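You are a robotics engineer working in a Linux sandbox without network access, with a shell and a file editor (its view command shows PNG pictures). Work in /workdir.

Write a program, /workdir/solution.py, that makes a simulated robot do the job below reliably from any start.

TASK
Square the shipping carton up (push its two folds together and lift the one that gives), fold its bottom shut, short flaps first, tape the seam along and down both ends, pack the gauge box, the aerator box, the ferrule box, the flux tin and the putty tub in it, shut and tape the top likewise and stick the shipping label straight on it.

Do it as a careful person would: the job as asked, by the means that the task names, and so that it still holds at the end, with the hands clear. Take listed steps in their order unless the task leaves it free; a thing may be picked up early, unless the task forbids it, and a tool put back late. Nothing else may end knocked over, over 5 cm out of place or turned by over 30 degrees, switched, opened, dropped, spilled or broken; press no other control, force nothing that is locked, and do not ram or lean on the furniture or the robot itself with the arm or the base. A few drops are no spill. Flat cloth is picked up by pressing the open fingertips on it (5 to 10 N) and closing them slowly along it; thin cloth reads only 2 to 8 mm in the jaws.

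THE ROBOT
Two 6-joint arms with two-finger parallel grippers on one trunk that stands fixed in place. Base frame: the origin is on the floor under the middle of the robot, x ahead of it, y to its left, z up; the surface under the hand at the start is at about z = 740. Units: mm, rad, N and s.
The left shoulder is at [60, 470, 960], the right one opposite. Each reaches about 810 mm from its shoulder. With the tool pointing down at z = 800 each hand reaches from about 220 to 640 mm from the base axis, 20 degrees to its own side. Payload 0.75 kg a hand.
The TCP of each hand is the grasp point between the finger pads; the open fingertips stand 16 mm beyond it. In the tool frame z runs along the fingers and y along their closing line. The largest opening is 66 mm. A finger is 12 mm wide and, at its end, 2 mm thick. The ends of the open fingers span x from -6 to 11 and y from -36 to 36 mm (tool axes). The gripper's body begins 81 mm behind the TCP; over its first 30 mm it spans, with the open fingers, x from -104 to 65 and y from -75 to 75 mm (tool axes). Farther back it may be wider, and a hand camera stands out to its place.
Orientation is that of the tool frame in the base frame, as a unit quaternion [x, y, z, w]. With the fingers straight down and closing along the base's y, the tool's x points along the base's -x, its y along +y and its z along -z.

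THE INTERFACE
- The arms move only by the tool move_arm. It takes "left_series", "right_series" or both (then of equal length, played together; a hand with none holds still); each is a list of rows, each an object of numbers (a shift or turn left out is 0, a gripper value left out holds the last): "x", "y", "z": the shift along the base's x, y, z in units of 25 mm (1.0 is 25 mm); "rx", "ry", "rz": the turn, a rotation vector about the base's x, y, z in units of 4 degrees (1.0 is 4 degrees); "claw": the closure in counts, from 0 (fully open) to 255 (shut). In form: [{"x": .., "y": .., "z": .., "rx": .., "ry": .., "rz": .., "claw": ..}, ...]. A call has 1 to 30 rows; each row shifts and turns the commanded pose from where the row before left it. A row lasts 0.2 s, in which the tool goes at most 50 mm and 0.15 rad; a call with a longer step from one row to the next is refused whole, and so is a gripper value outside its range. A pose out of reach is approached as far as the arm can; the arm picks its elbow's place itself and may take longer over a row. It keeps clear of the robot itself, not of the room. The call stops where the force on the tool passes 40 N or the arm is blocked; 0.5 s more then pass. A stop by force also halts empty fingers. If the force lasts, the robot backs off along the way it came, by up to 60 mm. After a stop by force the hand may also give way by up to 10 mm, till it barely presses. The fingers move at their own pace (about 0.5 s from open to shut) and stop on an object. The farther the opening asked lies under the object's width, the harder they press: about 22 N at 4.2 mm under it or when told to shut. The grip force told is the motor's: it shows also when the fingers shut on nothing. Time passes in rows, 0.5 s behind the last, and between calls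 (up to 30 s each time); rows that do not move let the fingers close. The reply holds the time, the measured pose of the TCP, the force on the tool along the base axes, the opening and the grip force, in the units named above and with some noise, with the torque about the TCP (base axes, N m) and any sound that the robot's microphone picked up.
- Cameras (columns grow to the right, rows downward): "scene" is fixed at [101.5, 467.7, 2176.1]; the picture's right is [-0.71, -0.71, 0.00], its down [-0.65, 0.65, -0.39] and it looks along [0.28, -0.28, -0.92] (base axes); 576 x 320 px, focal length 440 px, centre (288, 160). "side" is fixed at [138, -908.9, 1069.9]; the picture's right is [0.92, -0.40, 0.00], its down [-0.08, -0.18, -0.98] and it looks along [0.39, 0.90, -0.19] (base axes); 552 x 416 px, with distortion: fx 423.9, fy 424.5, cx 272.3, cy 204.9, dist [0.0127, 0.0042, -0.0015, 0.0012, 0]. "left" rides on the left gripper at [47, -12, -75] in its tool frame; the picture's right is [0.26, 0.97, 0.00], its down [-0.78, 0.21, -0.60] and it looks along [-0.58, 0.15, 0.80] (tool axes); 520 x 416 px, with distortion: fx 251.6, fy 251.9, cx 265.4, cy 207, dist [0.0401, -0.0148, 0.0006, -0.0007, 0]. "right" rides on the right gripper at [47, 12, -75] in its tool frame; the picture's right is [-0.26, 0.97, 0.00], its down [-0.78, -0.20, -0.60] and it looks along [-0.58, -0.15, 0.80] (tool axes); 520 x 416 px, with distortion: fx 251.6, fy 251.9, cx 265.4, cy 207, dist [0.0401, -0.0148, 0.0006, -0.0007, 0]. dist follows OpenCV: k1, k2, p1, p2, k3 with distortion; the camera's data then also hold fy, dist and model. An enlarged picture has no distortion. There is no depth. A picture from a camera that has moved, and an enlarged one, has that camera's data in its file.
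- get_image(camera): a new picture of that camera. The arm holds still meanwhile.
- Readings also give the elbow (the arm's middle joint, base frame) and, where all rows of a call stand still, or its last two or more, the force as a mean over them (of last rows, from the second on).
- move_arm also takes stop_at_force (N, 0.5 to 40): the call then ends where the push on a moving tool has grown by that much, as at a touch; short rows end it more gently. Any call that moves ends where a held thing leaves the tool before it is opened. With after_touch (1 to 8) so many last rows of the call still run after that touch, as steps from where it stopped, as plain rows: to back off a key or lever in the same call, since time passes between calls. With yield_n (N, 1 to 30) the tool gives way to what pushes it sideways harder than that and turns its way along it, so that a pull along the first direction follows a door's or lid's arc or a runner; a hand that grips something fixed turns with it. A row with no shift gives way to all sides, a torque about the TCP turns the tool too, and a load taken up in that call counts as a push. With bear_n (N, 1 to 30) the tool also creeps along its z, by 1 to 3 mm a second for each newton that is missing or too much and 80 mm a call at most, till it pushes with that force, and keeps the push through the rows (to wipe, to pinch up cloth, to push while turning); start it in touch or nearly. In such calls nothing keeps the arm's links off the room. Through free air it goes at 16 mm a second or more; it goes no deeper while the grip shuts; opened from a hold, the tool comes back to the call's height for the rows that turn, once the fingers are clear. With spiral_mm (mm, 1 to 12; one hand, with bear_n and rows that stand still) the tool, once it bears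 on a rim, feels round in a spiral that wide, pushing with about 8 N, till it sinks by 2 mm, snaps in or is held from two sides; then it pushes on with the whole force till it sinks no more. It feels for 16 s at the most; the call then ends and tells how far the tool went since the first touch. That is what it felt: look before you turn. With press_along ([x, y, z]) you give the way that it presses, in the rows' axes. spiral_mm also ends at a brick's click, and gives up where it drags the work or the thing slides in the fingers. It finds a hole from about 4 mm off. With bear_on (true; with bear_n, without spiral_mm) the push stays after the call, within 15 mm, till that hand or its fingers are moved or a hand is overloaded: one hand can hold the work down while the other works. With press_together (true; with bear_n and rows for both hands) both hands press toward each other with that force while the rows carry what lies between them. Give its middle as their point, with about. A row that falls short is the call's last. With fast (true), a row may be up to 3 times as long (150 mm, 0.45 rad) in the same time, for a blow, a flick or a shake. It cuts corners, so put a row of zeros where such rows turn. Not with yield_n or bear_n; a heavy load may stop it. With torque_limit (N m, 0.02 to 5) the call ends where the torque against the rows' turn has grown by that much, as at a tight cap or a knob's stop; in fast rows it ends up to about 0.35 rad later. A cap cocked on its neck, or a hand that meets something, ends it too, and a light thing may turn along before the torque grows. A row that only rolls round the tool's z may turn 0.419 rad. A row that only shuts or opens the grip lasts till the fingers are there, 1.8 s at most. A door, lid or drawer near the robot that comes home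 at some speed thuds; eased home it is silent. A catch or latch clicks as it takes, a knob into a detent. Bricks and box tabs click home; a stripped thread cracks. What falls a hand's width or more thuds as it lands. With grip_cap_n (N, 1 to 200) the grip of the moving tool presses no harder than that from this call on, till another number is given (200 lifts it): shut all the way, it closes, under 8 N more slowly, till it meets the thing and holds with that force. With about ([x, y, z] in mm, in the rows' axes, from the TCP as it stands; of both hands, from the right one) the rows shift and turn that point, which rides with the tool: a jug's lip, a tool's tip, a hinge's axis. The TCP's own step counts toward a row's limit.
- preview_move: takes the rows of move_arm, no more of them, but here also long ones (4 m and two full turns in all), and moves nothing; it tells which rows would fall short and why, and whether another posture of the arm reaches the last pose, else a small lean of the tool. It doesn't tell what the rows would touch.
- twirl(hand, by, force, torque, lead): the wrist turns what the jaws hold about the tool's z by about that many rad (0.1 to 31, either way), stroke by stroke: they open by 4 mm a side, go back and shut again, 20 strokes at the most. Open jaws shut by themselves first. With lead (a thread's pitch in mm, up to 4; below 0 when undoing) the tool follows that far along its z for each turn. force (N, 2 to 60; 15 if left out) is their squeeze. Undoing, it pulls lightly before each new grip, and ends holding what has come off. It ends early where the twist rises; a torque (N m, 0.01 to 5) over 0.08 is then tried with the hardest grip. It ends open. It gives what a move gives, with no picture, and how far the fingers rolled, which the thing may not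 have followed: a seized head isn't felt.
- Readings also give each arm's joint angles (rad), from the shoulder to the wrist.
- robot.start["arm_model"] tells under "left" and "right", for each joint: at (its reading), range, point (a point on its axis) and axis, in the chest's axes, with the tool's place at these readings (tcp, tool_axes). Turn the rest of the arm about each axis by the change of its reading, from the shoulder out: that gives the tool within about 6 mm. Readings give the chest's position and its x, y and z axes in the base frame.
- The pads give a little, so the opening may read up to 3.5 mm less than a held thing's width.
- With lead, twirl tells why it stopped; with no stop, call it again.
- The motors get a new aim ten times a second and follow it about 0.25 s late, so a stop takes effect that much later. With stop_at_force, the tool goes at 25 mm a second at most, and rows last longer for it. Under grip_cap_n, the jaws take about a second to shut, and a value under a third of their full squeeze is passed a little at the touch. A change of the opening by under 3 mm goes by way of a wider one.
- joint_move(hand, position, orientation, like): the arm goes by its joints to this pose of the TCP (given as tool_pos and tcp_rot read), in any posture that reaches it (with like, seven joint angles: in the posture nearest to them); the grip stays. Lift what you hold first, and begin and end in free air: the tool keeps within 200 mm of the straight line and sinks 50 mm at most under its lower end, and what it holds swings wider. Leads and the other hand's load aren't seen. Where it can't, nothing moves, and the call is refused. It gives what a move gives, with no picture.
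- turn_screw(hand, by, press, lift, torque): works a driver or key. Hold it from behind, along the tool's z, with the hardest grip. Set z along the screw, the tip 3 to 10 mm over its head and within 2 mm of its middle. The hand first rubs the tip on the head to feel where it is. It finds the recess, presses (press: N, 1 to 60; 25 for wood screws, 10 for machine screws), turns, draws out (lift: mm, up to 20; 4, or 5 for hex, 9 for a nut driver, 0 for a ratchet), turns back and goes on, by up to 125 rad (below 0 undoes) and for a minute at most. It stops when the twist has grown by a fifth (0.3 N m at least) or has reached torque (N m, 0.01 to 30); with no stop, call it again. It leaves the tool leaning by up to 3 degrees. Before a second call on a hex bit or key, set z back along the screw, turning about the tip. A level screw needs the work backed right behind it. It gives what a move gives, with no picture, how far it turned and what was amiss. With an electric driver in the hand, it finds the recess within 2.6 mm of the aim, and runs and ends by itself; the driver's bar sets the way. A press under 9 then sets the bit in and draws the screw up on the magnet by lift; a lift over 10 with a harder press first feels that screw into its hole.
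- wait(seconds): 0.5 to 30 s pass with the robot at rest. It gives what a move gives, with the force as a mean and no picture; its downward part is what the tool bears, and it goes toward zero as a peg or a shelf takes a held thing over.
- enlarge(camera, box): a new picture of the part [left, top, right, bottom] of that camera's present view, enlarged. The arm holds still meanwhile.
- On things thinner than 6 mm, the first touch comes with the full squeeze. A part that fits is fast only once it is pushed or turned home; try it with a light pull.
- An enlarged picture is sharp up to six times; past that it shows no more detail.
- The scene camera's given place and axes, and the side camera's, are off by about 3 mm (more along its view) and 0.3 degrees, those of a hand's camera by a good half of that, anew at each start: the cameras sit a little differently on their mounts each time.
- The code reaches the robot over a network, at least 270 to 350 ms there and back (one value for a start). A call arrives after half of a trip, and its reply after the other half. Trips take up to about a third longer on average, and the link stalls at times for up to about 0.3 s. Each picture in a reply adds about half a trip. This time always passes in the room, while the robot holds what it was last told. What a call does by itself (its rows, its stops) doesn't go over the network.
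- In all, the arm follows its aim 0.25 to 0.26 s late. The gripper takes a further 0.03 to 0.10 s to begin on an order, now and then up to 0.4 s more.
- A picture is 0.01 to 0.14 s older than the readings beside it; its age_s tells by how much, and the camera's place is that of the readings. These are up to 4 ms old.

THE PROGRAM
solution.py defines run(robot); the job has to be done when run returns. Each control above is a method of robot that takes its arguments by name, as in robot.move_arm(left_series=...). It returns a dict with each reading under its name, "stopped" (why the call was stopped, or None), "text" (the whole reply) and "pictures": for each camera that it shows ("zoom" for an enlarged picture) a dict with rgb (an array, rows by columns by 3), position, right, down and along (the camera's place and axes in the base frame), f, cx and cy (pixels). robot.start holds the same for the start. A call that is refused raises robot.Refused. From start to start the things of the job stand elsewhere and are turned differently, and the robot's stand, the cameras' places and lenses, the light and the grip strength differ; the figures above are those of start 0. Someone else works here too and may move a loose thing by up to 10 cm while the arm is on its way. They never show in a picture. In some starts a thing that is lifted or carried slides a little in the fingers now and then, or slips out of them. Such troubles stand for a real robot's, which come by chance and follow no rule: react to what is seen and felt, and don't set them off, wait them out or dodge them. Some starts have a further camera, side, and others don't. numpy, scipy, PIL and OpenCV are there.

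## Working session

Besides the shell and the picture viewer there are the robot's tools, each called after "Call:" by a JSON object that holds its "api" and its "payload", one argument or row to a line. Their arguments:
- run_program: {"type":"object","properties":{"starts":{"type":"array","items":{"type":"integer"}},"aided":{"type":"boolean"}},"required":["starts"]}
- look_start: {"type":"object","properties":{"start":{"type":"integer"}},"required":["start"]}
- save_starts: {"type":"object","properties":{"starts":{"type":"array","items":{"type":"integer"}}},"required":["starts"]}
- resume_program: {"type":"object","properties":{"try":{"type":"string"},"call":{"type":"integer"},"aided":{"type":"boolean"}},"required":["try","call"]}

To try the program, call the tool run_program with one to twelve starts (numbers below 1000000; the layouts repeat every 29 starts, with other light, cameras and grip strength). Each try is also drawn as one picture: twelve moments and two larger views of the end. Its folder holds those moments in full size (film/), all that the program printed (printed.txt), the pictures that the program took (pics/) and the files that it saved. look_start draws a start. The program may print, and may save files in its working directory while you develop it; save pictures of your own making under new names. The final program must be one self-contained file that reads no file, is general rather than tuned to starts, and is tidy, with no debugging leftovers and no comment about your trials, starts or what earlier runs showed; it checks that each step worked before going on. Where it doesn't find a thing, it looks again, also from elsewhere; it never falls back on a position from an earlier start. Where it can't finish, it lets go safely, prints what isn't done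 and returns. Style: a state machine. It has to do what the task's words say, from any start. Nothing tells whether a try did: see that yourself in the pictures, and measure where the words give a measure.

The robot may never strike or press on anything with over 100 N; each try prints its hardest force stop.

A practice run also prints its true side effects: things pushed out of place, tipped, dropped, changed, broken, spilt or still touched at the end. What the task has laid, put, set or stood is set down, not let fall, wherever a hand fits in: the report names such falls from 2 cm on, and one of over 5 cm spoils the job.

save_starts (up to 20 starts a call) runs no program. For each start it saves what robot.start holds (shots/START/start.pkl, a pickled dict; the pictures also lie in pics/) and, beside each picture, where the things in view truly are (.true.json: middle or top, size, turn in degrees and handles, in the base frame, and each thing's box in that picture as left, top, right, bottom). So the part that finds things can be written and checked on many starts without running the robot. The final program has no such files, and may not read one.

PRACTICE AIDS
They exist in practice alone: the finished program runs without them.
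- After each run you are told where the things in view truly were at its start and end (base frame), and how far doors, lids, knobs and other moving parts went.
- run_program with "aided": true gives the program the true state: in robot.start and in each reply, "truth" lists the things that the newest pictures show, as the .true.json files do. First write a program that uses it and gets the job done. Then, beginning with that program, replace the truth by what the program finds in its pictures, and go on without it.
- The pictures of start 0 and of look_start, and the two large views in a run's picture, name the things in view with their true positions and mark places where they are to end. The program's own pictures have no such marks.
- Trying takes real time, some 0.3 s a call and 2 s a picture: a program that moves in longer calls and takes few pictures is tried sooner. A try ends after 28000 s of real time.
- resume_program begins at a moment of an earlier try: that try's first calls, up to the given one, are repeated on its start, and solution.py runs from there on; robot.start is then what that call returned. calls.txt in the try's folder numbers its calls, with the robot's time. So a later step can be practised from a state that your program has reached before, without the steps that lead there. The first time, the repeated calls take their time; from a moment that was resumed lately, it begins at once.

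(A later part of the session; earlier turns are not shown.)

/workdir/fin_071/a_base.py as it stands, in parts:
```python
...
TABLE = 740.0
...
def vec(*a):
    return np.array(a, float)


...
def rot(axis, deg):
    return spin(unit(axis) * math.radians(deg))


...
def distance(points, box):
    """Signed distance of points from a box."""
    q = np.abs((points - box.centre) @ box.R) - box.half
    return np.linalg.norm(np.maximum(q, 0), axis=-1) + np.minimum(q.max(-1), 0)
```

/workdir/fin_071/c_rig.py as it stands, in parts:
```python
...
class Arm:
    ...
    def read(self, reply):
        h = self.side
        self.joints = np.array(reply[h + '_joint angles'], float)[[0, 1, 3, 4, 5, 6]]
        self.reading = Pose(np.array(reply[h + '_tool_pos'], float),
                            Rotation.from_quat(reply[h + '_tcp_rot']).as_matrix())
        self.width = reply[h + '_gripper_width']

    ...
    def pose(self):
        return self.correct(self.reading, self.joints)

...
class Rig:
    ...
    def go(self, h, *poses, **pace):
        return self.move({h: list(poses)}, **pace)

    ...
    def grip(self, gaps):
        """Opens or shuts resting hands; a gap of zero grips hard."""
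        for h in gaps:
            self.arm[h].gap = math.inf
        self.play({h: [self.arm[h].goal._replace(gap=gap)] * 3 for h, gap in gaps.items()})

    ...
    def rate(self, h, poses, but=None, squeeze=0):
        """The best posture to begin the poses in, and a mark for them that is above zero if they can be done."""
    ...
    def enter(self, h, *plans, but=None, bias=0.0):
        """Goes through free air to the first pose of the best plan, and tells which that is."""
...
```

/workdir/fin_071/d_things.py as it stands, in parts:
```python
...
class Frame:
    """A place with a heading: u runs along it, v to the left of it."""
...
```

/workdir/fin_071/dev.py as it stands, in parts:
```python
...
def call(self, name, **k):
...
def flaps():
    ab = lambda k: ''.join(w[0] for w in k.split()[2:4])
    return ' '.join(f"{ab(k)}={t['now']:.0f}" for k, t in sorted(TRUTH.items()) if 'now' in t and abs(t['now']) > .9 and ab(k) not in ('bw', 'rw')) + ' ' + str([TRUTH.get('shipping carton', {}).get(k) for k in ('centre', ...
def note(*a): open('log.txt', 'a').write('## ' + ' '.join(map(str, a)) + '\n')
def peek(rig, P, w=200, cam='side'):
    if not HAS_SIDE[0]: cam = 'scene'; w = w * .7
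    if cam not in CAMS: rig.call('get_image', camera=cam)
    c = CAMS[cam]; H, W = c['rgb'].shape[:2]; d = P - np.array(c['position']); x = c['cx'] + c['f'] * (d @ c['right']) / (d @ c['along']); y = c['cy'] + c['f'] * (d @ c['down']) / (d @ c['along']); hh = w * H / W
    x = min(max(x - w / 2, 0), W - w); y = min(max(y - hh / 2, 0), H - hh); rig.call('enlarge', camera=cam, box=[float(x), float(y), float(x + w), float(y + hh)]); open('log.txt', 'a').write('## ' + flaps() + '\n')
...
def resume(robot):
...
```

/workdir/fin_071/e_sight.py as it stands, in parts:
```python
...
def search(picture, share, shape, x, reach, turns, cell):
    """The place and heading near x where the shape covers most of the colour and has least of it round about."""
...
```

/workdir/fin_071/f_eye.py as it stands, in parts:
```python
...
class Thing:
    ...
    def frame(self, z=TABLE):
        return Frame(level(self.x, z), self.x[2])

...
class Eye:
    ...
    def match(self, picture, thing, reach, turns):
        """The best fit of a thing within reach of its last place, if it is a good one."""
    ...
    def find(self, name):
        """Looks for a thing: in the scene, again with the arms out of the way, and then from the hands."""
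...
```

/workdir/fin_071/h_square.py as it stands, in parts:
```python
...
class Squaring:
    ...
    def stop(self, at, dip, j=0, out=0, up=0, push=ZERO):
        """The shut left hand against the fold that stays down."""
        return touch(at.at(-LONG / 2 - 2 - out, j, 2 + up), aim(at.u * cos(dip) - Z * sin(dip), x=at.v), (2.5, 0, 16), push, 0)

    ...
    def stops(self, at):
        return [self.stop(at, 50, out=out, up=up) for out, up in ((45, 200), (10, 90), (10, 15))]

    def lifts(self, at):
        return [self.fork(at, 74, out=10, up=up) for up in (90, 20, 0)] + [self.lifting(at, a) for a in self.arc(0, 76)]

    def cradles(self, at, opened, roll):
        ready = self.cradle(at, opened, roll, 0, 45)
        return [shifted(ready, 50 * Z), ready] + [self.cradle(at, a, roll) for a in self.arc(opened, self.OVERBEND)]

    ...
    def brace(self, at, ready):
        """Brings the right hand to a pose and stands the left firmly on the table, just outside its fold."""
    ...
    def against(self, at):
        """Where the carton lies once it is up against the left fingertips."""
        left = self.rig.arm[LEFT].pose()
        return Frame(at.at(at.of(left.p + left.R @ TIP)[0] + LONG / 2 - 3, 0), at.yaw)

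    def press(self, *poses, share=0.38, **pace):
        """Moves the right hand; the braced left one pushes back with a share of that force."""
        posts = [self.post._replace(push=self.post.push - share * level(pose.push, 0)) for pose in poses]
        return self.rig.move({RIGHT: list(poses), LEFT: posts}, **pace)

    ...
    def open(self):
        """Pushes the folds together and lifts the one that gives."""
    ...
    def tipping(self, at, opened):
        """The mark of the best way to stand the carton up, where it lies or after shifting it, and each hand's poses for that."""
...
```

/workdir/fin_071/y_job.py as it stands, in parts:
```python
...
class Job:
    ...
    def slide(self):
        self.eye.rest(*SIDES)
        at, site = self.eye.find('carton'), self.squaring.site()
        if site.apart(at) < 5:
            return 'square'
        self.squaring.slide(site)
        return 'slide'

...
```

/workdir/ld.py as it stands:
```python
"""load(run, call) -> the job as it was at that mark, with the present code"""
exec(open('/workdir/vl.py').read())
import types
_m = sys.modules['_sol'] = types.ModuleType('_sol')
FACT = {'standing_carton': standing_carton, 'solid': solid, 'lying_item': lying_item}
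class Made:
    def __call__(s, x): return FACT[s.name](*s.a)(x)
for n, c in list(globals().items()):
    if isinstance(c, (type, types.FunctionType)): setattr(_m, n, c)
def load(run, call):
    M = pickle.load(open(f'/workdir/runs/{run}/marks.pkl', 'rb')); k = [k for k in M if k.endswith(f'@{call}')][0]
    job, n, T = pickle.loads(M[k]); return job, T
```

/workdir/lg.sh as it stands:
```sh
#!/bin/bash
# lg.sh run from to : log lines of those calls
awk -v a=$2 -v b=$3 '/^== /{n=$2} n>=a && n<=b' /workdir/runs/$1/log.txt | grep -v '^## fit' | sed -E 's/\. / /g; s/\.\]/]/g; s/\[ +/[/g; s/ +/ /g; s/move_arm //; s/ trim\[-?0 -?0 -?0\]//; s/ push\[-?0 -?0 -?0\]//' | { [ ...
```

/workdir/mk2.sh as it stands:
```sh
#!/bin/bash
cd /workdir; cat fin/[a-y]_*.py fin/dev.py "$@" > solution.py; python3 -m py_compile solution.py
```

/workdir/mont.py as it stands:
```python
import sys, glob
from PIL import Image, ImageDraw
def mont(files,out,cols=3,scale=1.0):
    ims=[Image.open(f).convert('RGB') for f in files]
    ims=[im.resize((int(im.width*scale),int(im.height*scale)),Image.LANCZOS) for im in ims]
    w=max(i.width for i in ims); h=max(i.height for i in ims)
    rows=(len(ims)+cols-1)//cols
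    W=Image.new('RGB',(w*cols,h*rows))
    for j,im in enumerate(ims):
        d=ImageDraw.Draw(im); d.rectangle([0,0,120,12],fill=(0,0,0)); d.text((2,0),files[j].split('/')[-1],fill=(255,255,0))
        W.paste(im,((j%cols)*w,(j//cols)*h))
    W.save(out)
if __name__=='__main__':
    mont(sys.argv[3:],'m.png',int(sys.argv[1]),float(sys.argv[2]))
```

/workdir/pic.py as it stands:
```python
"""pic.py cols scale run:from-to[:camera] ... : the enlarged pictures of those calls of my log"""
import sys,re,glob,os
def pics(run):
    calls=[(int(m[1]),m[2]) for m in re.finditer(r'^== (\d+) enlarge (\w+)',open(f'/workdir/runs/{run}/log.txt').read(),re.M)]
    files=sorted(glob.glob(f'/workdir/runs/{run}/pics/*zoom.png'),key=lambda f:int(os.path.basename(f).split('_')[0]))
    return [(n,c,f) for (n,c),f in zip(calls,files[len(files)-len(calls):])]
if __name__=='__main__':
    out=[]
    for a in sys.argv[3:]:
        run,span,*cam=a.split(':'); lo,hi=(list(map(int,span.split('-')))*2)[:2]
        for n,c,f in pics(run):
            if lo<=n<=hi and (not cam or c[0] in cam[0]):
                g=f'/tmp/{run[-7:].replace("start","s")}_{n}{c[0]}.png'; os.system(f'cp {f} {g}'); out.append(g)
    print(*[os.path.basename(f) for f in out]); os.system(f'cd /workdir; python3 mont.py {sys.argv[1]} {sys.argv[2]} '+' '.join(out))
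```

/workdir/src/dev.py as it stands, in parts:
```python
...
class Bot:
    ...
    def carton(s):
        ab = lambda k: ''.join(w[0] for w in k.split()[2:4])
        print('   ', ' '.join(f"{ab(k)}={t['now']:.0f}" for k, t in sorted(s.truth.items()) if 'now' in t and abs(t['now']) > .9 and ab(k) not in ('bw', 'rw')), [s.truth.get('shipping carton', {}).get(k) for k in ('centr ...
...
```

```bash
cd /workdir && python3 pic.py 3 1 071_start225:185-185 071_start225:205-205 071_start225:240-240 071_start206:154-154 071_start206:210-210 071_start206:214-214
```

```text
tart225_185s.png tart225_205s.png tart225_240s.png tart206_154s.png tart206_210s.png tart206_214s.png
```

View /workdir/m.png

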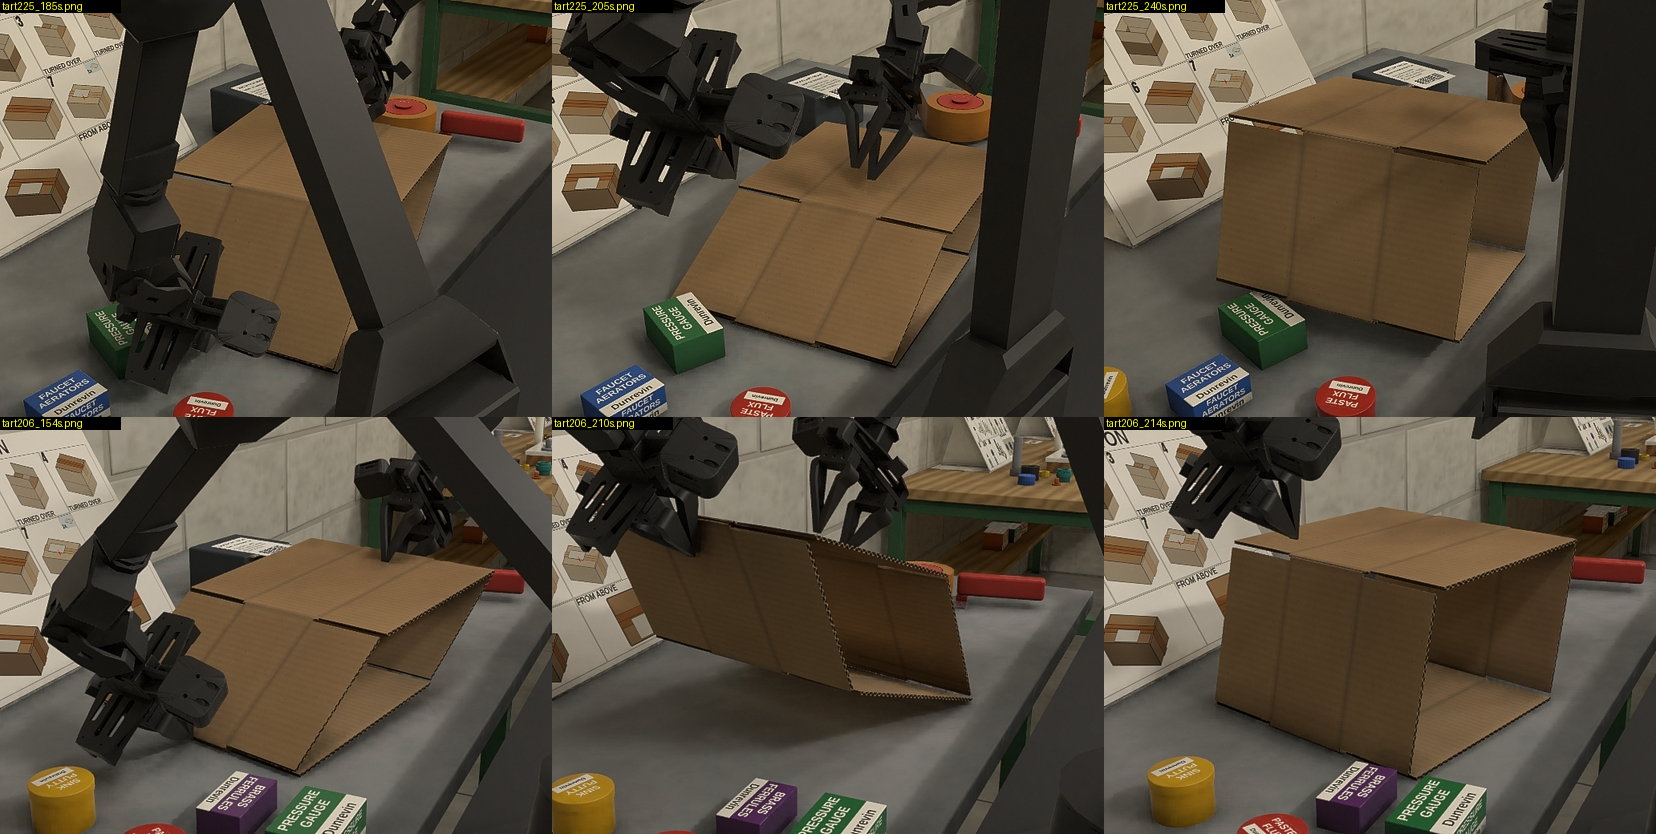

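```bash
cd /workdir && cat > t72.py <<'E'
import re,glob,sys
for f in sorted(glob.glob('runs/07[01]_start*/log.txt')):
    T=open(f).read(); calls=re.split(r'^== ',T,flags=re.M)
    for i,c in enumerate(calls):
        if re.match(r'\d+ move_arm (1[4-9]|2\d) rl',c) and re.search(r'r p.*push\[ *-?\d\. +9\. +-3\.\]',c):
            L=[l for l in c.split('\n') if l.strip()[:3] in('l p','r p')]
            sp=[l for k in calls[i-14:i] for l in k.split('\n') if 'spot carton' in l][-1]
            m=re.search(r'True \[(.*?)\] true \[(.*?)\] (\S+) .*lw=(\d+)',sp); e=[float(x) for x in m[1].split()]; t=[float(x) for x in m[2].split(',')]
            g=lambda l,k:re.search(k+r'\[(.*?)\]',l)[1].replace('.','').split()
            j=lambda a:','.join(a)
            print(f[5:8],f[14:17],c.split()[0],c.split()[2],f'at {t[0]:.0f},{t[1]:.0f},{m[3]} err{e[0]-t[0]:.0f},{e[1]-t[1]:.0f} lw{m[4]}','| Lgap',int(g(L[0],' p')[1])-t[1]-120,'miss',j(g(L[0],'miss')),'F',j(g(L[0],'F')),'| R miss',j(g(L[1],'miss')),'trim',j(g(L[1],'trim')),'F',j(g(L[1],'F')),'w',re.search(r' w([\d.]+)',L[1])[1],'q4',re.search(r'q\[(.*?)\]',L[1])[1].split()[4],'STOP' if 'stopped' in c else '', 'left' if 'left the tool' in c else '')
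E
python3 t72.py
```

```text
070 158 185 18 at 468,58,-90.0 err-1,2 lw26 | Lgap 13.0 miss -2,0,2 F -1,7,16 | R miss 2,-5,-3 trim -0,-1,1 F 1,-8,-0 w 32.7 q4 0.93  
070 159 221 18 at 464,-20,-105.0 err3,-4 lw22 | Lgap 2.0 miss -2,1,1 F 2,6,15 | R miss 1,-2,-2 trim -0,1,1 F -2,-9,-0 w 33.3 q4 0.65  
070 160 187 17 at 476,4,-89.0 err10,-2 lw24 | Lgap 6.0 miss 1,4,1 F -2,9,18 | R miss -5,6,-4 trim 3,-2,5 F -2,-14,1 w 31.7 q4 1.03  
070 164 173 18 at 481,3,-90.0 err-3,-2 lw21 | Lgap 11.0 miss -6,-2,1 F -2,9,19 | R miss -1,1,-2 trim -1,-1,1 F -2,-14,2 w 33.0 q4 1.  
070 166 164 17 at 477,-1,-89.0 err2,-3 lw23 | Lgap 9.0 miss -3,-2,1 F -1,9,14 | R miss 4,-8,-2 trim 1,-0,2 F 1,-8,-1 w 31.3 q4 1.  
070 167 194 17 at 485,43,-102.0 err-2,7 lw22 | Lgap 17.0 miss -5,-2,2 F 3,8,16 | R miss -3,-2,-8 trim 2,2,7 F -4,-12,2 w 31.5 q4 0.68  
070 168 186 17 at 465,1,-105.0 err1,2 lw26 | Lgap 8.0 miss 0,1,4 F -4,10,17 | R miss -3,-2,-5 trim 2,0,5 F -3,-10,-1 w 32.7 q4 0.65  
070 175 175 17 at 481,-32,-89.0 err-1,5 lw21 | Lgap 15.0 miss 2,1,3 F -3,10,17 | R miss -0,1,-3 trim -0,-2,1 F -2,-12,1 w 32.9 q4 1.03  
070 178 176 17 at 485,26,-89.0 err-5,5 lw22 | Lgap 16.0 miss -0,-0,2 F -2,9,13 | R miss -3,1,-5 trim 0,0,0 F -2,-12,1 w 31.5 q4 0.97  
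070 182 186 18 at 486,2,-89.0 err-1,-2 lw24 | Lgap 9.0 miss -3,-0,0 F 3,6,16 | R miss 3,-4,-2 trim 1,-0,2 F -1,-9,-1 w 35.2 q4 1.05  
070 186 225 17 at 471,-25,-89.0 err8,-1 lw22 | Lgap 8.0 miss 1,2,1 F -4,10,18 | R miss -1,2,-2 trim 0,0,0 F -2,-12,0 w 33.1 q4 1.02  
071 203 173 18 at 478,8,-95.0 err5,-2 lw22 | Lgap 14.0 miss -2,-5,2 F -4,11,16 | R miss -1,-2,-2 trim 0,1,2 F -0,-12,2 w 33.2 q4 0.83  
071 205 164 18 at 477,-28,-89.0 err-0,-3 lw21 | Lgap 7.0 miss 1,1,2 F 1,7,14 | R miss -1,1,-2 trim 0,-0,3 F -1,-13,-0 w 33.7 q4 1.06  
071 206 152 18 at 463,75,-104.0 err6,0 lw22 | Lgap 13.0 miss -6,-5,1 F -4,3,2 | R miss 4,13,17 trim 0,2,4 F 3,-1,3 w 30.5 q4 0.57 STOP 
071 206 204 22 at 440,38,-104.0 err8,0 lw4 | Lgap 27.0 miss -13,-19,2 F 5,13,17 | R miss -10,-0,-16 trim 1,2,1 F -7,-17,12 w 28.2 q4 0.59  
071 207 176 17 at 450,-22,-97.0 err2,11 lw22 | Lgap 22.0 miss -4,-1,2 F 6,6,15 | R miss 4,-9,-3 trim 0,0,0 F -4,-8,-0 w 36.7 q4 0.82  
071 208 191 18 at 490,16,-90.0 err-11,-10 lw21 | Lgap 3.0 miss -2,-2,2 F -3,9,12 | R miss 6,-12,-4 trim 0,0,0 F -3,-10,0 w 34.0 q4 0.98  
071 210 173 18 at 475,49,-89.0 err-6,3 lw22 | Lgap 15.0 miss -4,-1,0 F -1,9,20 | R miss -3,4,-2 trim -1,-0,1 F -2,-14,1 w 31.9 q4 0.94  
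071 211 207 17 at 478,-64,-100.0 err6,22 lw22 | Lgap 29.0 miss -2,2,1 F 7,6,16 | R miss -4,2,-4 trim -1,-2,1 F -3,-12,1 w 33.1 q4 0.9  
071 212 221 17 at 471,-27,-88.0 err6,-4 lw21 | Lgap 8.0 miss -2,-0,1 F 1,9,17 | R miss -3,0,-4 trim -2,0,1 F 2,-12,2 w 33.0 q4 0.99  
071 213 177 18 at 485,40,-89.0 err-4,-2 lw22 | Lgap 10.0 miss 2,-2,1 F 5,6,12 | R miss -4,3,-5 trim 0,0,0 F -0,-12,1 w 30.9 q4 1.02  
071 217 228 17 at 458,-24,-104.0 err-0,0 lw21 | Lgap 9.0 miss -4,-1,2 F -5,9,19 | R miss 0,-1,-2 trim 0,0,0 F -3,-11,-1 w 32.3 q4 0.65  
071 219 202 18 at 466,66,-103.0 err4,-2 lw22 | Lgap 5.0 miss -4,0,1 F -1,9,17 | R miss 3,-3,-1 trim -0,-0,1 F -4,-11,-1 w 33.3 q4 0.59  
071 225 184 18 at 411,106,-83.0 err-2,-9 lw23 | Lgap 4.0 miss -2,-3,1 F -0,1,3 | R miss -2,15,18 trim 0,2,0 F 5,0,-0 w 37.1 q4 0.9 STOP 
071 225 219 14 at 409,117,-83.0 err-2,-6 lw25 | Lgap 7.0 miss -3,-4,2 F -5,10,15 | R miss -4,-0,-8 trim 0,0,0 F -0,-12,0 w 31.5 q4 -0.88  
```

```bash
cd /workdir && cat > exp/b1.py <<'E'
def run(robot):
    job, state = resume(robot); self = job.squaring; rig = job.rig; HAS_SIDE[0] = True
    job.eye.find('carton')
    at, seen = self.carton.frame(), self.carton.x[3]
    opened = min(seen, self.AJAR) if seen < 28 else seen
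    roll = (1, -1)[rig.enter(RIGHT, *(self.cradles(at, opened, roll) for roll in (1, -1)), but=('carton',))]
    cradle = lambda a, *more: self.cradle(home, a, roll, *more)
    self.brace(at, self.cradle(at, opened, roll, 0, 45))
    rig.go(RIGHT, self.cradle(at, opened, roll, 0, -2), step=8, still=1)
    rig.grip({RIGHT: self.cradle(at, opened, roll).gap})
    home = self.against(at)
    for a in (20, 25, 30, 35, 38, 40, 45, 50):
        self.press(cradle(a), share=0.7, step=8, must=False); note(a, flaps())
        if a in (20, 30, 38, 45): rig.call('get_image', camera='right'); peek(rig, rig.arm[RIGHT].pose().p, 100)
E
echo "071_start206 141" > resume.txt; ./mk2.sh exp/b1.py
```

```text
(no output)
```

Call:
{"api": "resume_program", "payload": {
  "try": "071_start206",
  "call": 141,
  "aided": true
}}

```text
start 206: the program crashed; ended at 304 s after 0 calls; force stops 0; side effects: none; picture: runs/072_start206/film.png
truly, at the start (base frame, mm): shipping carton middle [452.0, 60.0, 742.0], turned -105.0 degrees; gauge box middle [454.0, 269.0, 758.0], turned -134.0 degrees; shipping carton inside top [409.0, 72.0, 828.0], turned -105.0 degrees; aerator box middle [305.0, 434.0, 755.0], turned 174.0 degrees; ferrule box middle [653.0, 153.0, 754.0], turned 51.0 degrees; flux tin middle [407.0, 416.0, 752.0], turned 152.0 degrees; putty tub middle [514.0, 388.0, 759.0], turned 75.0 degrees; shipping label middle [682.0, -294.0, 815.0], turned -99.0 degrees; shipping carton back bottom flap middle [318.0, -80.0, 752.0], turned to 0.0 degrees (shut 90.0, open 0.0); shipping carton front bottom flap middle [361.0, 84.0, 742.0], turned to 0.0 degrees (shut 90.0, open 0.0); shipping carton left bottom flap middle [374.0, 117.0, 749.0], turned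 to 0.0 degrees (shut 90.0, open 0.0); shipping carton back wall middle [409.0, -104.0, 752.0], turned to 178.0 degrees (shut 90.0, open 0.0); shipping carton right bottom flap middle [313.0, -115.0, 745.0], turned to -0.0 degrees (shut 90.0, open 0.0); shipping carton left wall middle [461.0, 94.0, 749.0], turned to 2.0 degrees (shut 90.0, open 0.0); shipping carton back top flap middle [500.0, -128.0, 752.0], turned to 0.0 degrees (shut 90.0, open 0.0); shipping carton front top flap middle [543.0, 37.0, 742.0], turned to 0.0 degrees (shut 90.0, open 0.0)
truly, at the end (base frame, mm): shipping carton middle [463.0, 75.0, 742.0], turned -104.0 degrees; gauge box middle [302.0, 344.0, 758.0], turned -89.0 degrees; shipping carton inside top [420.0, 86.0, 828.0], turned -104.0 degrees; aerator box middle [305.0, 434.0, 755.0], turned 174.0 degrees; ferrule box middle [381.0, 329.0, 754.0], turned 91.0 degrees; flux tin middle [407.0, 416.0, 752.0], turned 152.0 degrees; putty tub middle [514.0, 388.0, 759.0], turned 75.0 degrees; shipping label middle [682.0, -294.0, 815.0], turned -99.0 degrees; shipping carton left wall middle [473.0, 116.0, 778.0], turned to 22.2 degrees (shut 90.0, open 0.0); shipping carton left bottom flap middle [386.0, 138.0, 778.0], turned to 0.0 degrees (shut 90.0, open 0.0); shipping carton left top flap middle [560.0, 95.0, 778.0], turned to 0.1 degrees (shut 90.0, open 0.0); shipping carton right wall middle [415.0, -118.0, 774.0], turned to 22.2 degrees (shut 90.0, open 0.0); shipping carton front bottom flap middle [372.0, 98.0, 742.0], turned to 0.4 degrees (shut 90.0, open 0.0); shipping carton back wall middle [425.0, -77.0, 810.0], turned to 157.8 degrees (shut 90.0, open 0.0); shipping carton front top flap middle [554.0, 53.0, 742.0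], turned to 0.1 degrees (shut 90.0, open 0.0); shipping carton right bottom flap middle [328.0, -97.0, 774.0], turned to 0.0 degrees (shut 90.0, open 0.0)
truly, parts that move: shipping carton back bottom flap turns from 90 (shut) to 0 (open) degrees: 0 at the start, 0 to 0 on the way, 0 at the end; shipping carton front bottom flap turns from 90 (shut) to 0 (open) degrees: 0 at the start, 0 to 0.4 on the way, 0.4 at the end; shipping carton left bottom flap turns from 90 (shut) to 0 (open) degrees: 0 at the start, 0 to 0 on the way, 0 at the end; shipping carton back wall turns from 90 (shut) to 0 (open) degrees: 178 at the start, 99.8 to 178 on the way, 157.8 at the end; shipping carton right bottom flap turns from 90 (shut) to 0 (open) degrees: -0 at the start, -0 to -0 on the way, 0 at the end; shipping carton left wall turns from 90 (shut) to 0 (open) degrees: 2 at the start, 2 to 80.2 on the way, 22.2 at the end; shipping carton back top flap turns from 90 (shut) to 0 (open) degrees: 0 at the start, 0 to 0 on the way, 0 at the end; shipping carton front top flap turns from 90 (shut) to 0 (open) degrees: 0 at the start, 0 to 0.1 on the way, 0.1 at the end
Traceback (most recent call last):
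  File "solution.py", line 2631, in run
    job, state = resume(robot); self = job.squaring; rig = job.rig; HAS_SIDE[0] = True
                 ~~~~~~^^^^^^^
  File "solution.py", line 2582, in resume
    job, n, T = pickle.loads(pickle.load(open(f.replace('log.txt', 'marks.pkl'), 'rb'))[m[2]])
                ~~~~~~~~~~~~^^^^^^^^^^^^^^^^^^^^^^^^^^^^^^^^^^^^^^^^^^^^^^^^^^^^^^^^^^^^^^^^^^
AttributeError: Can't get attribute 'Job' on <module '_sol'>
```

```bash
cd /workdir && sed -i '1i register()' exp/b1.py && ./mk2.sh exp/b1.py
```

```text
(no output)
```

Call:
{"api": "resume_program", "payload": {
  "try": "071_start206",
  "call": 141,
  "aided": true
}}

```text
start 206: the program ran to its end; ended at 339 s after 26 calls; force stops 0; side effects: sold carton is still touched; sold carton right is still touched; sold carton back is still touched; sold carton left is still touched; picture: runs/073_start206/film.png
truly, at the start (base frame, mm): shipping carton middle [452.0, 60.0, 742.0], turned -105.0 degrees; gauge box middle [454.0, 269.0, 758.0], turned -134.0 degrees; shipping carton inside top [409.0, 72.0, 828.0], turned -105.0 degrees; aerator box middle [305.0, 434.0, 755.0], turned 174.0 degrees; ferrule box middle [653.0, 153.0, 754.0], turned 51.0 degrees; flux tin middle [407.0, 416.0, 752.0], turned 152.0 degrees; putty tub middle [514.0, 388.0, 759.0], turned 75.0 degrees; shipping label middle [682.0, -294.0, 815.0], turned -99.0 degrees; shipping carton back bottom flap middle [318.0, -80.0, 752.0], turned to 0.0 degrees (shut 90.0, open 0.0); shipping carton front bottom flap middle [361.0, 84.0, 742.0], turned to 0.0 degrees (shut 90.0, open 0.0); shipping carton left bottom flap middle [374.0, 117.0, 749.0], turned to 0.0 degrees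 (shut 90.0, open 0.0); shipping carton back wall middle [409.0, -104.0, 752.0], turned to 178.0 degrees (shut 90.0, open 0.0); shipping carton right bottom flap middle [313.0, -115.0, 745.0], turned to -0.0 degrees (shut 90.0, open 0.0); shipping carton left wall middle [461.0, 94.0, 749.0], turned to 2.0 degrees (shut 90.0, open 0.0); shipping carton back top flap middle [500.0, -128.0, 752.0], turned to 0.0 degrees (shut 90.0, open 0.0); shipping carton front top flap middle [543.0, 37.0, 742.0], turned to 0.0 degrees (shut 90.0, open 0.0)
truly, at the end (base frame, mm): shipping carton middle [468.0, 83.0, 747.0], turned -103.0 degrees; gauge box middle [302.0, 344.0, 758.0], turned -89.0 degrees; shipping carton inside top [426.0, 97.0, 834.0], turned -103.0 degrees; aerator box middle [305.0, 434.0, 755.0], turned 174.0 degrees; ferrule box middle [381.0, 329.0, 754.0], turned 91.0 degrees; flux tin middle [407.0, 416.0, 752.0], turned 152.0 degrees; putty tub middle [514.0, 388.0, 759.0], turned 75.0 degrees; shipping label middle [682.0, -294.0, 815.0], turned -99.0 degrees; shipping carton right wall middle [427.0, -92.0, 815.0], turned to 44.5 degrees (shut 90.0, open 0.0); shipping carton left wall middle [483.0, 144.0, 807.0], turned to 44.5 degrees (shut 90.0, open 0.0); shipping carton back wall middle [441.0, -30.0, 875.0], turned to 135.5 degrees (shut 90.0, open 0.0); shipping carton right bottom flap middle [339.0, -71.0, 815.0], turned to -0.0 degrees (shut 90.0, open 0.0); shipping carton right top flap middle [514.0, -112.0, 815.0], turned to -0.0 degrees (shut 90.0, open 0.0); shipping carton left bottom flap middle [396.0, 165.0, 807.0], turned to 0.0 degrees (shut 90.0, open 0.0); shipping carton left top flap middle [571.0, 123.0, 807.0], turned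 to 0.1 degrees (shut 90.0, open 0.0); shipping carton back bottom flap middle [350.0, -8.0, 875.0], turned to 0.0 degrees (shut 90.0, open 0.0)
truly, parts that move: shipping carton back bottom flap turns from 90 (shut) to 0 (open) degrees: 0 at the start, 0 to 0 on the way, 0 at the end; shipping carton front bottom flap turns from 90 (shut) to 0 (open) degrees: 0 at the start, 0 to 0.4 on the way, 0.4 at the end; shipping carton left bottom flap turns from 90 (shut) to 0 (open) degrees: 0 at the start, 0 to 0 on the way, 0 at the end; shipping carton back wall turns from 90 (shut) to 0 (open) degrees: 178 at the start, 135.5 to 178 on the way, 135.5 at the end; shipping carton right bottom flap turns from 90 (shut) to 0 (open) degrees: -0 at the start, -0 to -0 on the way, -0 at the end; shipping carton left wall turns from 90 (shut) to 0 (open) degrees: 2 at the start, 2 to 44.5 on the way, 44.5 at the end; shipping carton back top flap turns from 90 (shut) to 0 (open) degrees: 0 at the start, 0 to 0 on the way, 0 at the end; shipping carton front top flap turns from 90 (shut) to 0 (open) degrees: 0 at the start, 0 to 0.1 on the way, 0.1 at the end
```

```bash
cd /workdir && ./lg.sh 073_start206 149 200 | cut -c1-330; python3 pic.py 4 0.9 073_start206:150-200
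```

```text
149 7 r t318.7 | r p[411 -176 796] miss[-1 -3 1] r0 trim[0 1 2] F[-5 -3 4] w66.0
150 3 r t320.6 | r p[411 -175 796] miss[-1 -4 0] r0 trim[0 1 2] F[-6 -2 2] w21.1
151 5 rl t323.0 | l p[503 209 740] miss[-4 -7 2] r1 trim[-1 -3 0] F[0 14 18] push[-2 -7 -14] w0.1 | r p[418 -167 798] miss[-4 3 0] r1 trim[0 1 2] F[-9 -20 9] push[3 11 -2] w22.0 |## 20 lw=20 [[468.0, 90.0, 742.0], -103.0, 0]
152 get_image right
153 get_image side
154 enlarge side |## lw=20 [[468.0, 90.0, 742.0], -103.0, 0]
155 2 rl t326.3 | l p[504 209 740] miss[-5 -7 2] r1 trim[-1 -3 0] F[1 14 19] push[-2 -7 -14] w0.1 | r p[421 -157 818] miss[-6 -1 -6] r1 trim[0 1 2] F[-4 -16 2] push[3 11 -2] w22.2 |## 25 lw=27 [[468.0, 90.0, 742.0], -103.0, 0]
156 2 rl t328.1 | l p[504 209 740] miss[-5 -7 2] r1 trim[-1 -3 0] F[-2 13 19] push[-2 -7 -14] w0.1 | r p[422 -149 832] miss[-5 -3 -7] r1 trim[0 1 2] F[-5 -12 2] push[3 10 -2] w22.3 |## 30 lw=32 [[468.0, 90.0, 742.0], -103.0, 0]
157 get_image right
158 enlarge side |## lw=33 [[468.0, 90.0, 742.0], -103.0, 0]
159 2 rl t330.5 | l p[504 209 740] miss[-5 -7 2] r1 trim[-1 -3 0] F[-3 12 20] push[-2 -7 -14] w0.1 | r p[423 -141 844] miss[-5 -3 -7] r1 trim[0 1 2] F[-3 -12 1] push[2 10 -3] w22.9 |## 35 lw=37 [[468.0, 90.0, 742.0], -104.0, 0]
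160 2 rl t331.9 | l p[504 209 740] miss[-5 -7 2] r1 trim[-1 -3 0] F[-3 12 18] push[-2 -7 -14] w0.1 | r p[425 -135 852] miss[-5 -5 -8] r1 trim[0 1 2] F[-4 -11 2] push[2 10 -3] w23.1 |## 38 lw=41 [[468.0, 90.0, 742.0], -104.0, 0]
161 get_image right
162 enlarge side |## lw=41 [[468.0, 90.0, 742.0], -104.0, 0]
163 1 rl t334.8 | l p[499 200 740] miss[1 2 2] r0 trim[-1 -3 0] F[-2 9 17] push[-2 -7 -14] w0.1 | r p[416 -124 853] miss[4 -12 -5] r1 trim[0 1 2] F[-4 -10 1] push[2 9 -3] w35.9 |## 40 lw=42 [[463.0, 80.0, 743.0], -105.0, 1]
164 2 rl t336.1 | l p[499 200 740] miss[0 2 2] r0 trim[-1 -3 0] F[-2 8 19] push[-2 -6 -14] w0.1 | r p[422 -123 861] miss[1 -4 -2] r1 trim[0 1 2] F[-4 -12 -0] push[2 9 -3] w35.4 |## 45 lw=42 [[465.0, 81.0, 746.0], -104.0, 2]
165 get_image right
166 enlarge side |## lw=42 [[466.0, 81.0, 746.0], -104.0, 2]
167 2 rl t338.4 | l p[501 202 740] miss[-2 0 2] r0 trim[-1 -3 0] F[3 8 17] push[-1 -6 -14] w0.1 | r p[427 -116 869] miss[-2 -2 -2] r1 trim[0 1 2] F[-5 -14 1] push[2 9 -3] w35.8 |## 50 lw=44 [[468.0, 83.0, 747.0], -103.0, 3]
tart206_154s.png tart206_158s.png tart206_162s.png tart206_166s.png
```

View /workdir/m.png

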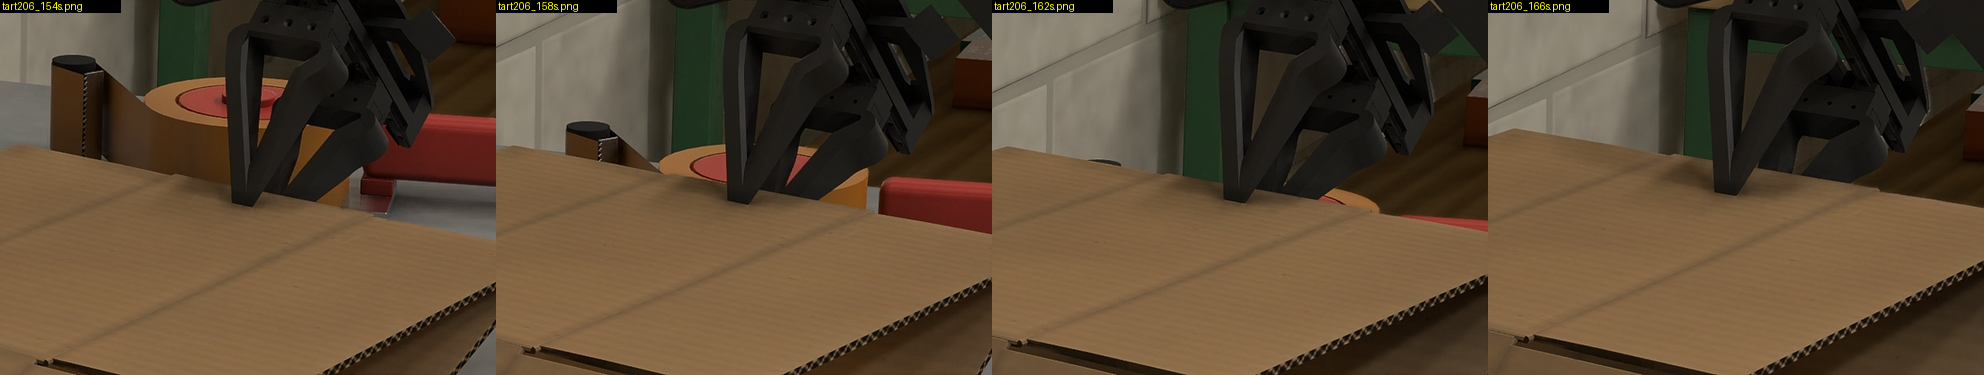

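```bash
cd /workdir && grep -h "MARK slide" runs/071_start225/log.txt runs/071_start206/log.txt runs/071_start219/log.txt runs/071_start207/log.txt; cat > t73.py <<'E'
exec(open('ld.py').read())
import re
for s in sys.argv[1:]:
    run=glob.glob(f'runs/07[01]_start{s}')[0][5:]
    call=int(re.search(r'MARK slide@(\d+)',open(f'runs/{run}/log.txt').read())[1])
    job,T=load(run,call); q=job.squaring; q.tried=[]; rig=job.rig
    print(run,job.carton.x,{n:t.x[:3].round().tolist() for n,t in job.eye.things.items() if n!='carton'})
    mark = lambda h, plan: rig.rate(h, plan, ('carton', 'table'))[0]
    site=q.site(); print('site',site.origin,site.yaw)
    for yaw in (-90,-97):
      for x in (480,450):
        for y in (-40,-10,20,50,80):
            at=Frame(vec(x,y,TABLE),yaw)
            rim = at.origin + np.array([[i, j, 8] for i in range(-125, 301, 25) for j in (-137, -68, 0, 68, 137)]) @ rot(Z, at.yaw).T
            d,n=min((distance(rim,b).min(),n) for n,bs in rig.room.items() if n not in('carton','table','trunk') for b in bs)
            print(x,y,yaw,f'room {d:.0f} {n}  L {mark(LEFT,[*q.stops(at),q.stop(at,50,out=10)]):.2f} lift {mark(RIGHT,q.lifts(at)):.2f} cr',*[f'{mark(RIGHT,q.cradles(at,20,r)):.2f}' for r in(1,-1)],f'tip {q.tipping(at,92)[0]:.2f}')
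E
python3 t73.py 225 206
```

```text
## MARK slide@134
## MARK slide@149
## MARK slide@114
## MARK slide@172
## MARK slide@187
## MARK slide@132
## MARK slide@147
## MARK slide@125
## MARK slide@141
071_start225 [423.5  93.  -87.5   3.4] {'signboard': [727.0, 44.0, 2.0], 'gun': [353.0, -434.0, 10.0], 'label': [667.0, -287.0, -8.0], 'gauge box': [455.0, 293.0, 156.0], 'aerator box': [434.0, 401.0, 81.0], 'ferrule box': [317.0, 431.0, 111.0], 'flux tin': [318.0, 342.0, 90.0], 'putty tub': [502.0, 462.0, 90.0]}
site [405.  80. 740.] -83.0
480 -40 -90 room -3 gun  L 0.13 lift -0.62 cr -0.35 -0.24 tip 0.23
480 -10 -90 room 12 label  L 0.06 lift -0.41 cr -0.06 -0.04 tip 0.23
480 20 -90 room 16 label  L -0.09 lift -0.31 cr 0.03 0.08 tip 0.23
480 50 -90 room 21 label  L -0.02 lift -0.31 cr 0.07 0.10 tip 0.23
480 80 -90 room 25 label  L -0.26 lift 0.09 cr -0.28 -0.19 tip 0.23
450 -40 -90 room -3 gun  L 0.13 lift -0.65 cr -0.35 -0.24 tip 0.23
450 -10 -90 room 22 gun  L 0.08 lift -0.40 cr -0.06 -0.04 tip 0.23
450 20 -90 room 46 label  L -0.07 lift -0.31 cr 0.04 0.08 tip 0.23
450 50 -90 room 51 label  L -0.20 lift -0.31 cr 0.12 0.26 tip 0.23
450 80 -90 room 55 label  L -0.20 lift 0.09 cr 0.06 0.09 tip 0.22
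480 -40 -97 room -3 gun  L 0.12 lift -0.66 cr -0.34 -0.24 tip 0.23
480 -10 -97 room 16 gun  L 0.06 lift -0.40 cr -0.06 -0.04 tip 0.23
480 20 -97 room 46 gun  L -0.03 lift -0.31 cr 0.05 0.10 tip 0.22
480 50 -97 room 56 label  L -0.20 lift -0.31 cr 0.10 0.21 tip 0.13
480 80 -97 room 51 gauge box  L -0.10 lift 0.13 cr -0.27 -0.19 tip 0.22
450 -40 -97 room -3 gun  L 0.12 lift -0.64 cr 0.00 -0.05 tip 0.23
450 -10 -97 room 16 gun  L 0.07 lift -0.40 cr 0.02 0.01 tip 0.23
450 20 -97 room 42 gun  L -0.20 lift -0.05 cr 0.08 0.14 tip 0.23
450 50 -97 room 70 gun  L -0.20 lift -0.01 cr 0.11 0.27 tip 0.18
450 80 -97 room 51 gauge box  L -0.25 lift 0.23 cr 0.10 0.20 tip 0.09
071_start206 [ 458.8   60.4 -104.7    2.7] {'signboard': [731.0, 74.0, 1.0], 'gun': [358.0, -426.0, 11.0], 'label': [689.0, -295.0, -9.0], 'gauge box': [311.0, 344.0, 90.0], 'aerator box': [311.0, 434.0, 174.0], 'ferrule box': [383.0, 332.0, 90.0], 'flux tin': [413.0, 417.0, -0.0], 'putty tub': [520.0, 390.0, 0.0]}
site [458.8  60.4 740. ] -104.7066914842596
480 -40 -90 room -3 gun  L 0.13 lift -0.62 cr -0.39 -0.27 tip 0.23
480 -10 -90 room 12 gun  L 0.13 lift -0.40 cr -0.20 -0.14 tip 0.23
480 20 -90 room 39 label  L 0.13 lift -0.31 cr -0.00 -0.00 tip 0.23
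480 50 -90 room 44 label  L 0.13 lift -0.31 cr 0.07 0.10 tip 0.23
480 80 -90 room 49 label  L 0.13 lift -0.08 cr -0.28 -0.19 tip 0.20
450 -40 -90 room -3 gun  L 0.13 lift -0.66 cr -0.39 -0.26 tip 0.23
450 -10 -90 room 12 gun  L 0.13 lift -0.40 cr -0.20 -0.14 tip 0.23
450 20 -90 room 42 gun  L 0.13 lift -0.31 cr -0.00 -0.00 tip 0.23
450 50 -90 room 72 gun  L 0.12 lift -0.31 cr 0.12 0.27 tip 0.23
450 80 -90 room 79 label  L 0.12 lift -0.08 cr 0.06 0.09 tip 0.19
480 -40 -97 room -3 gun  L 0.12 lift -0.66 cr -0.34 -0.24 tip 0.23
480 -10 -97 room 6 gun  L 0.12 lift -0.40 cr -0.14 -0.10 tip 0.23
480 20 -97 room 36 gun  L 0.12 lift -0.31 cr 0.01 0.01 tip 0.21
480 50 -97 room 66 gun  L 0.12 lift -0.31 cr 0.10 0.21 tip 0.12
480 80 -97 room 77 ferrule box  L 0.12 lift -0.03 cr -0.27 -0.19 tip 0.23
450 -40 -97 room -3 gun  L 0.12 lift -0.56 cr 0.03 0.03 tip 0.23
450 -10 -97 room 6 gun  L 0.13 lift -0.40 cr 0.04 0.05 tip 0.23
450 20 -97 room 31 gun  L 0.13 lift -0.23 cr 0.06 0.09 tip 0.22
450 50 -97 room 59 gun  L 0.13 lift 0.07 cr 0.11 0.27 tip 0.16
450 80 -97 room 84 ferrule box  L 0.13 lift 0.17 cr 0.10 0.20 tip 0.14
```

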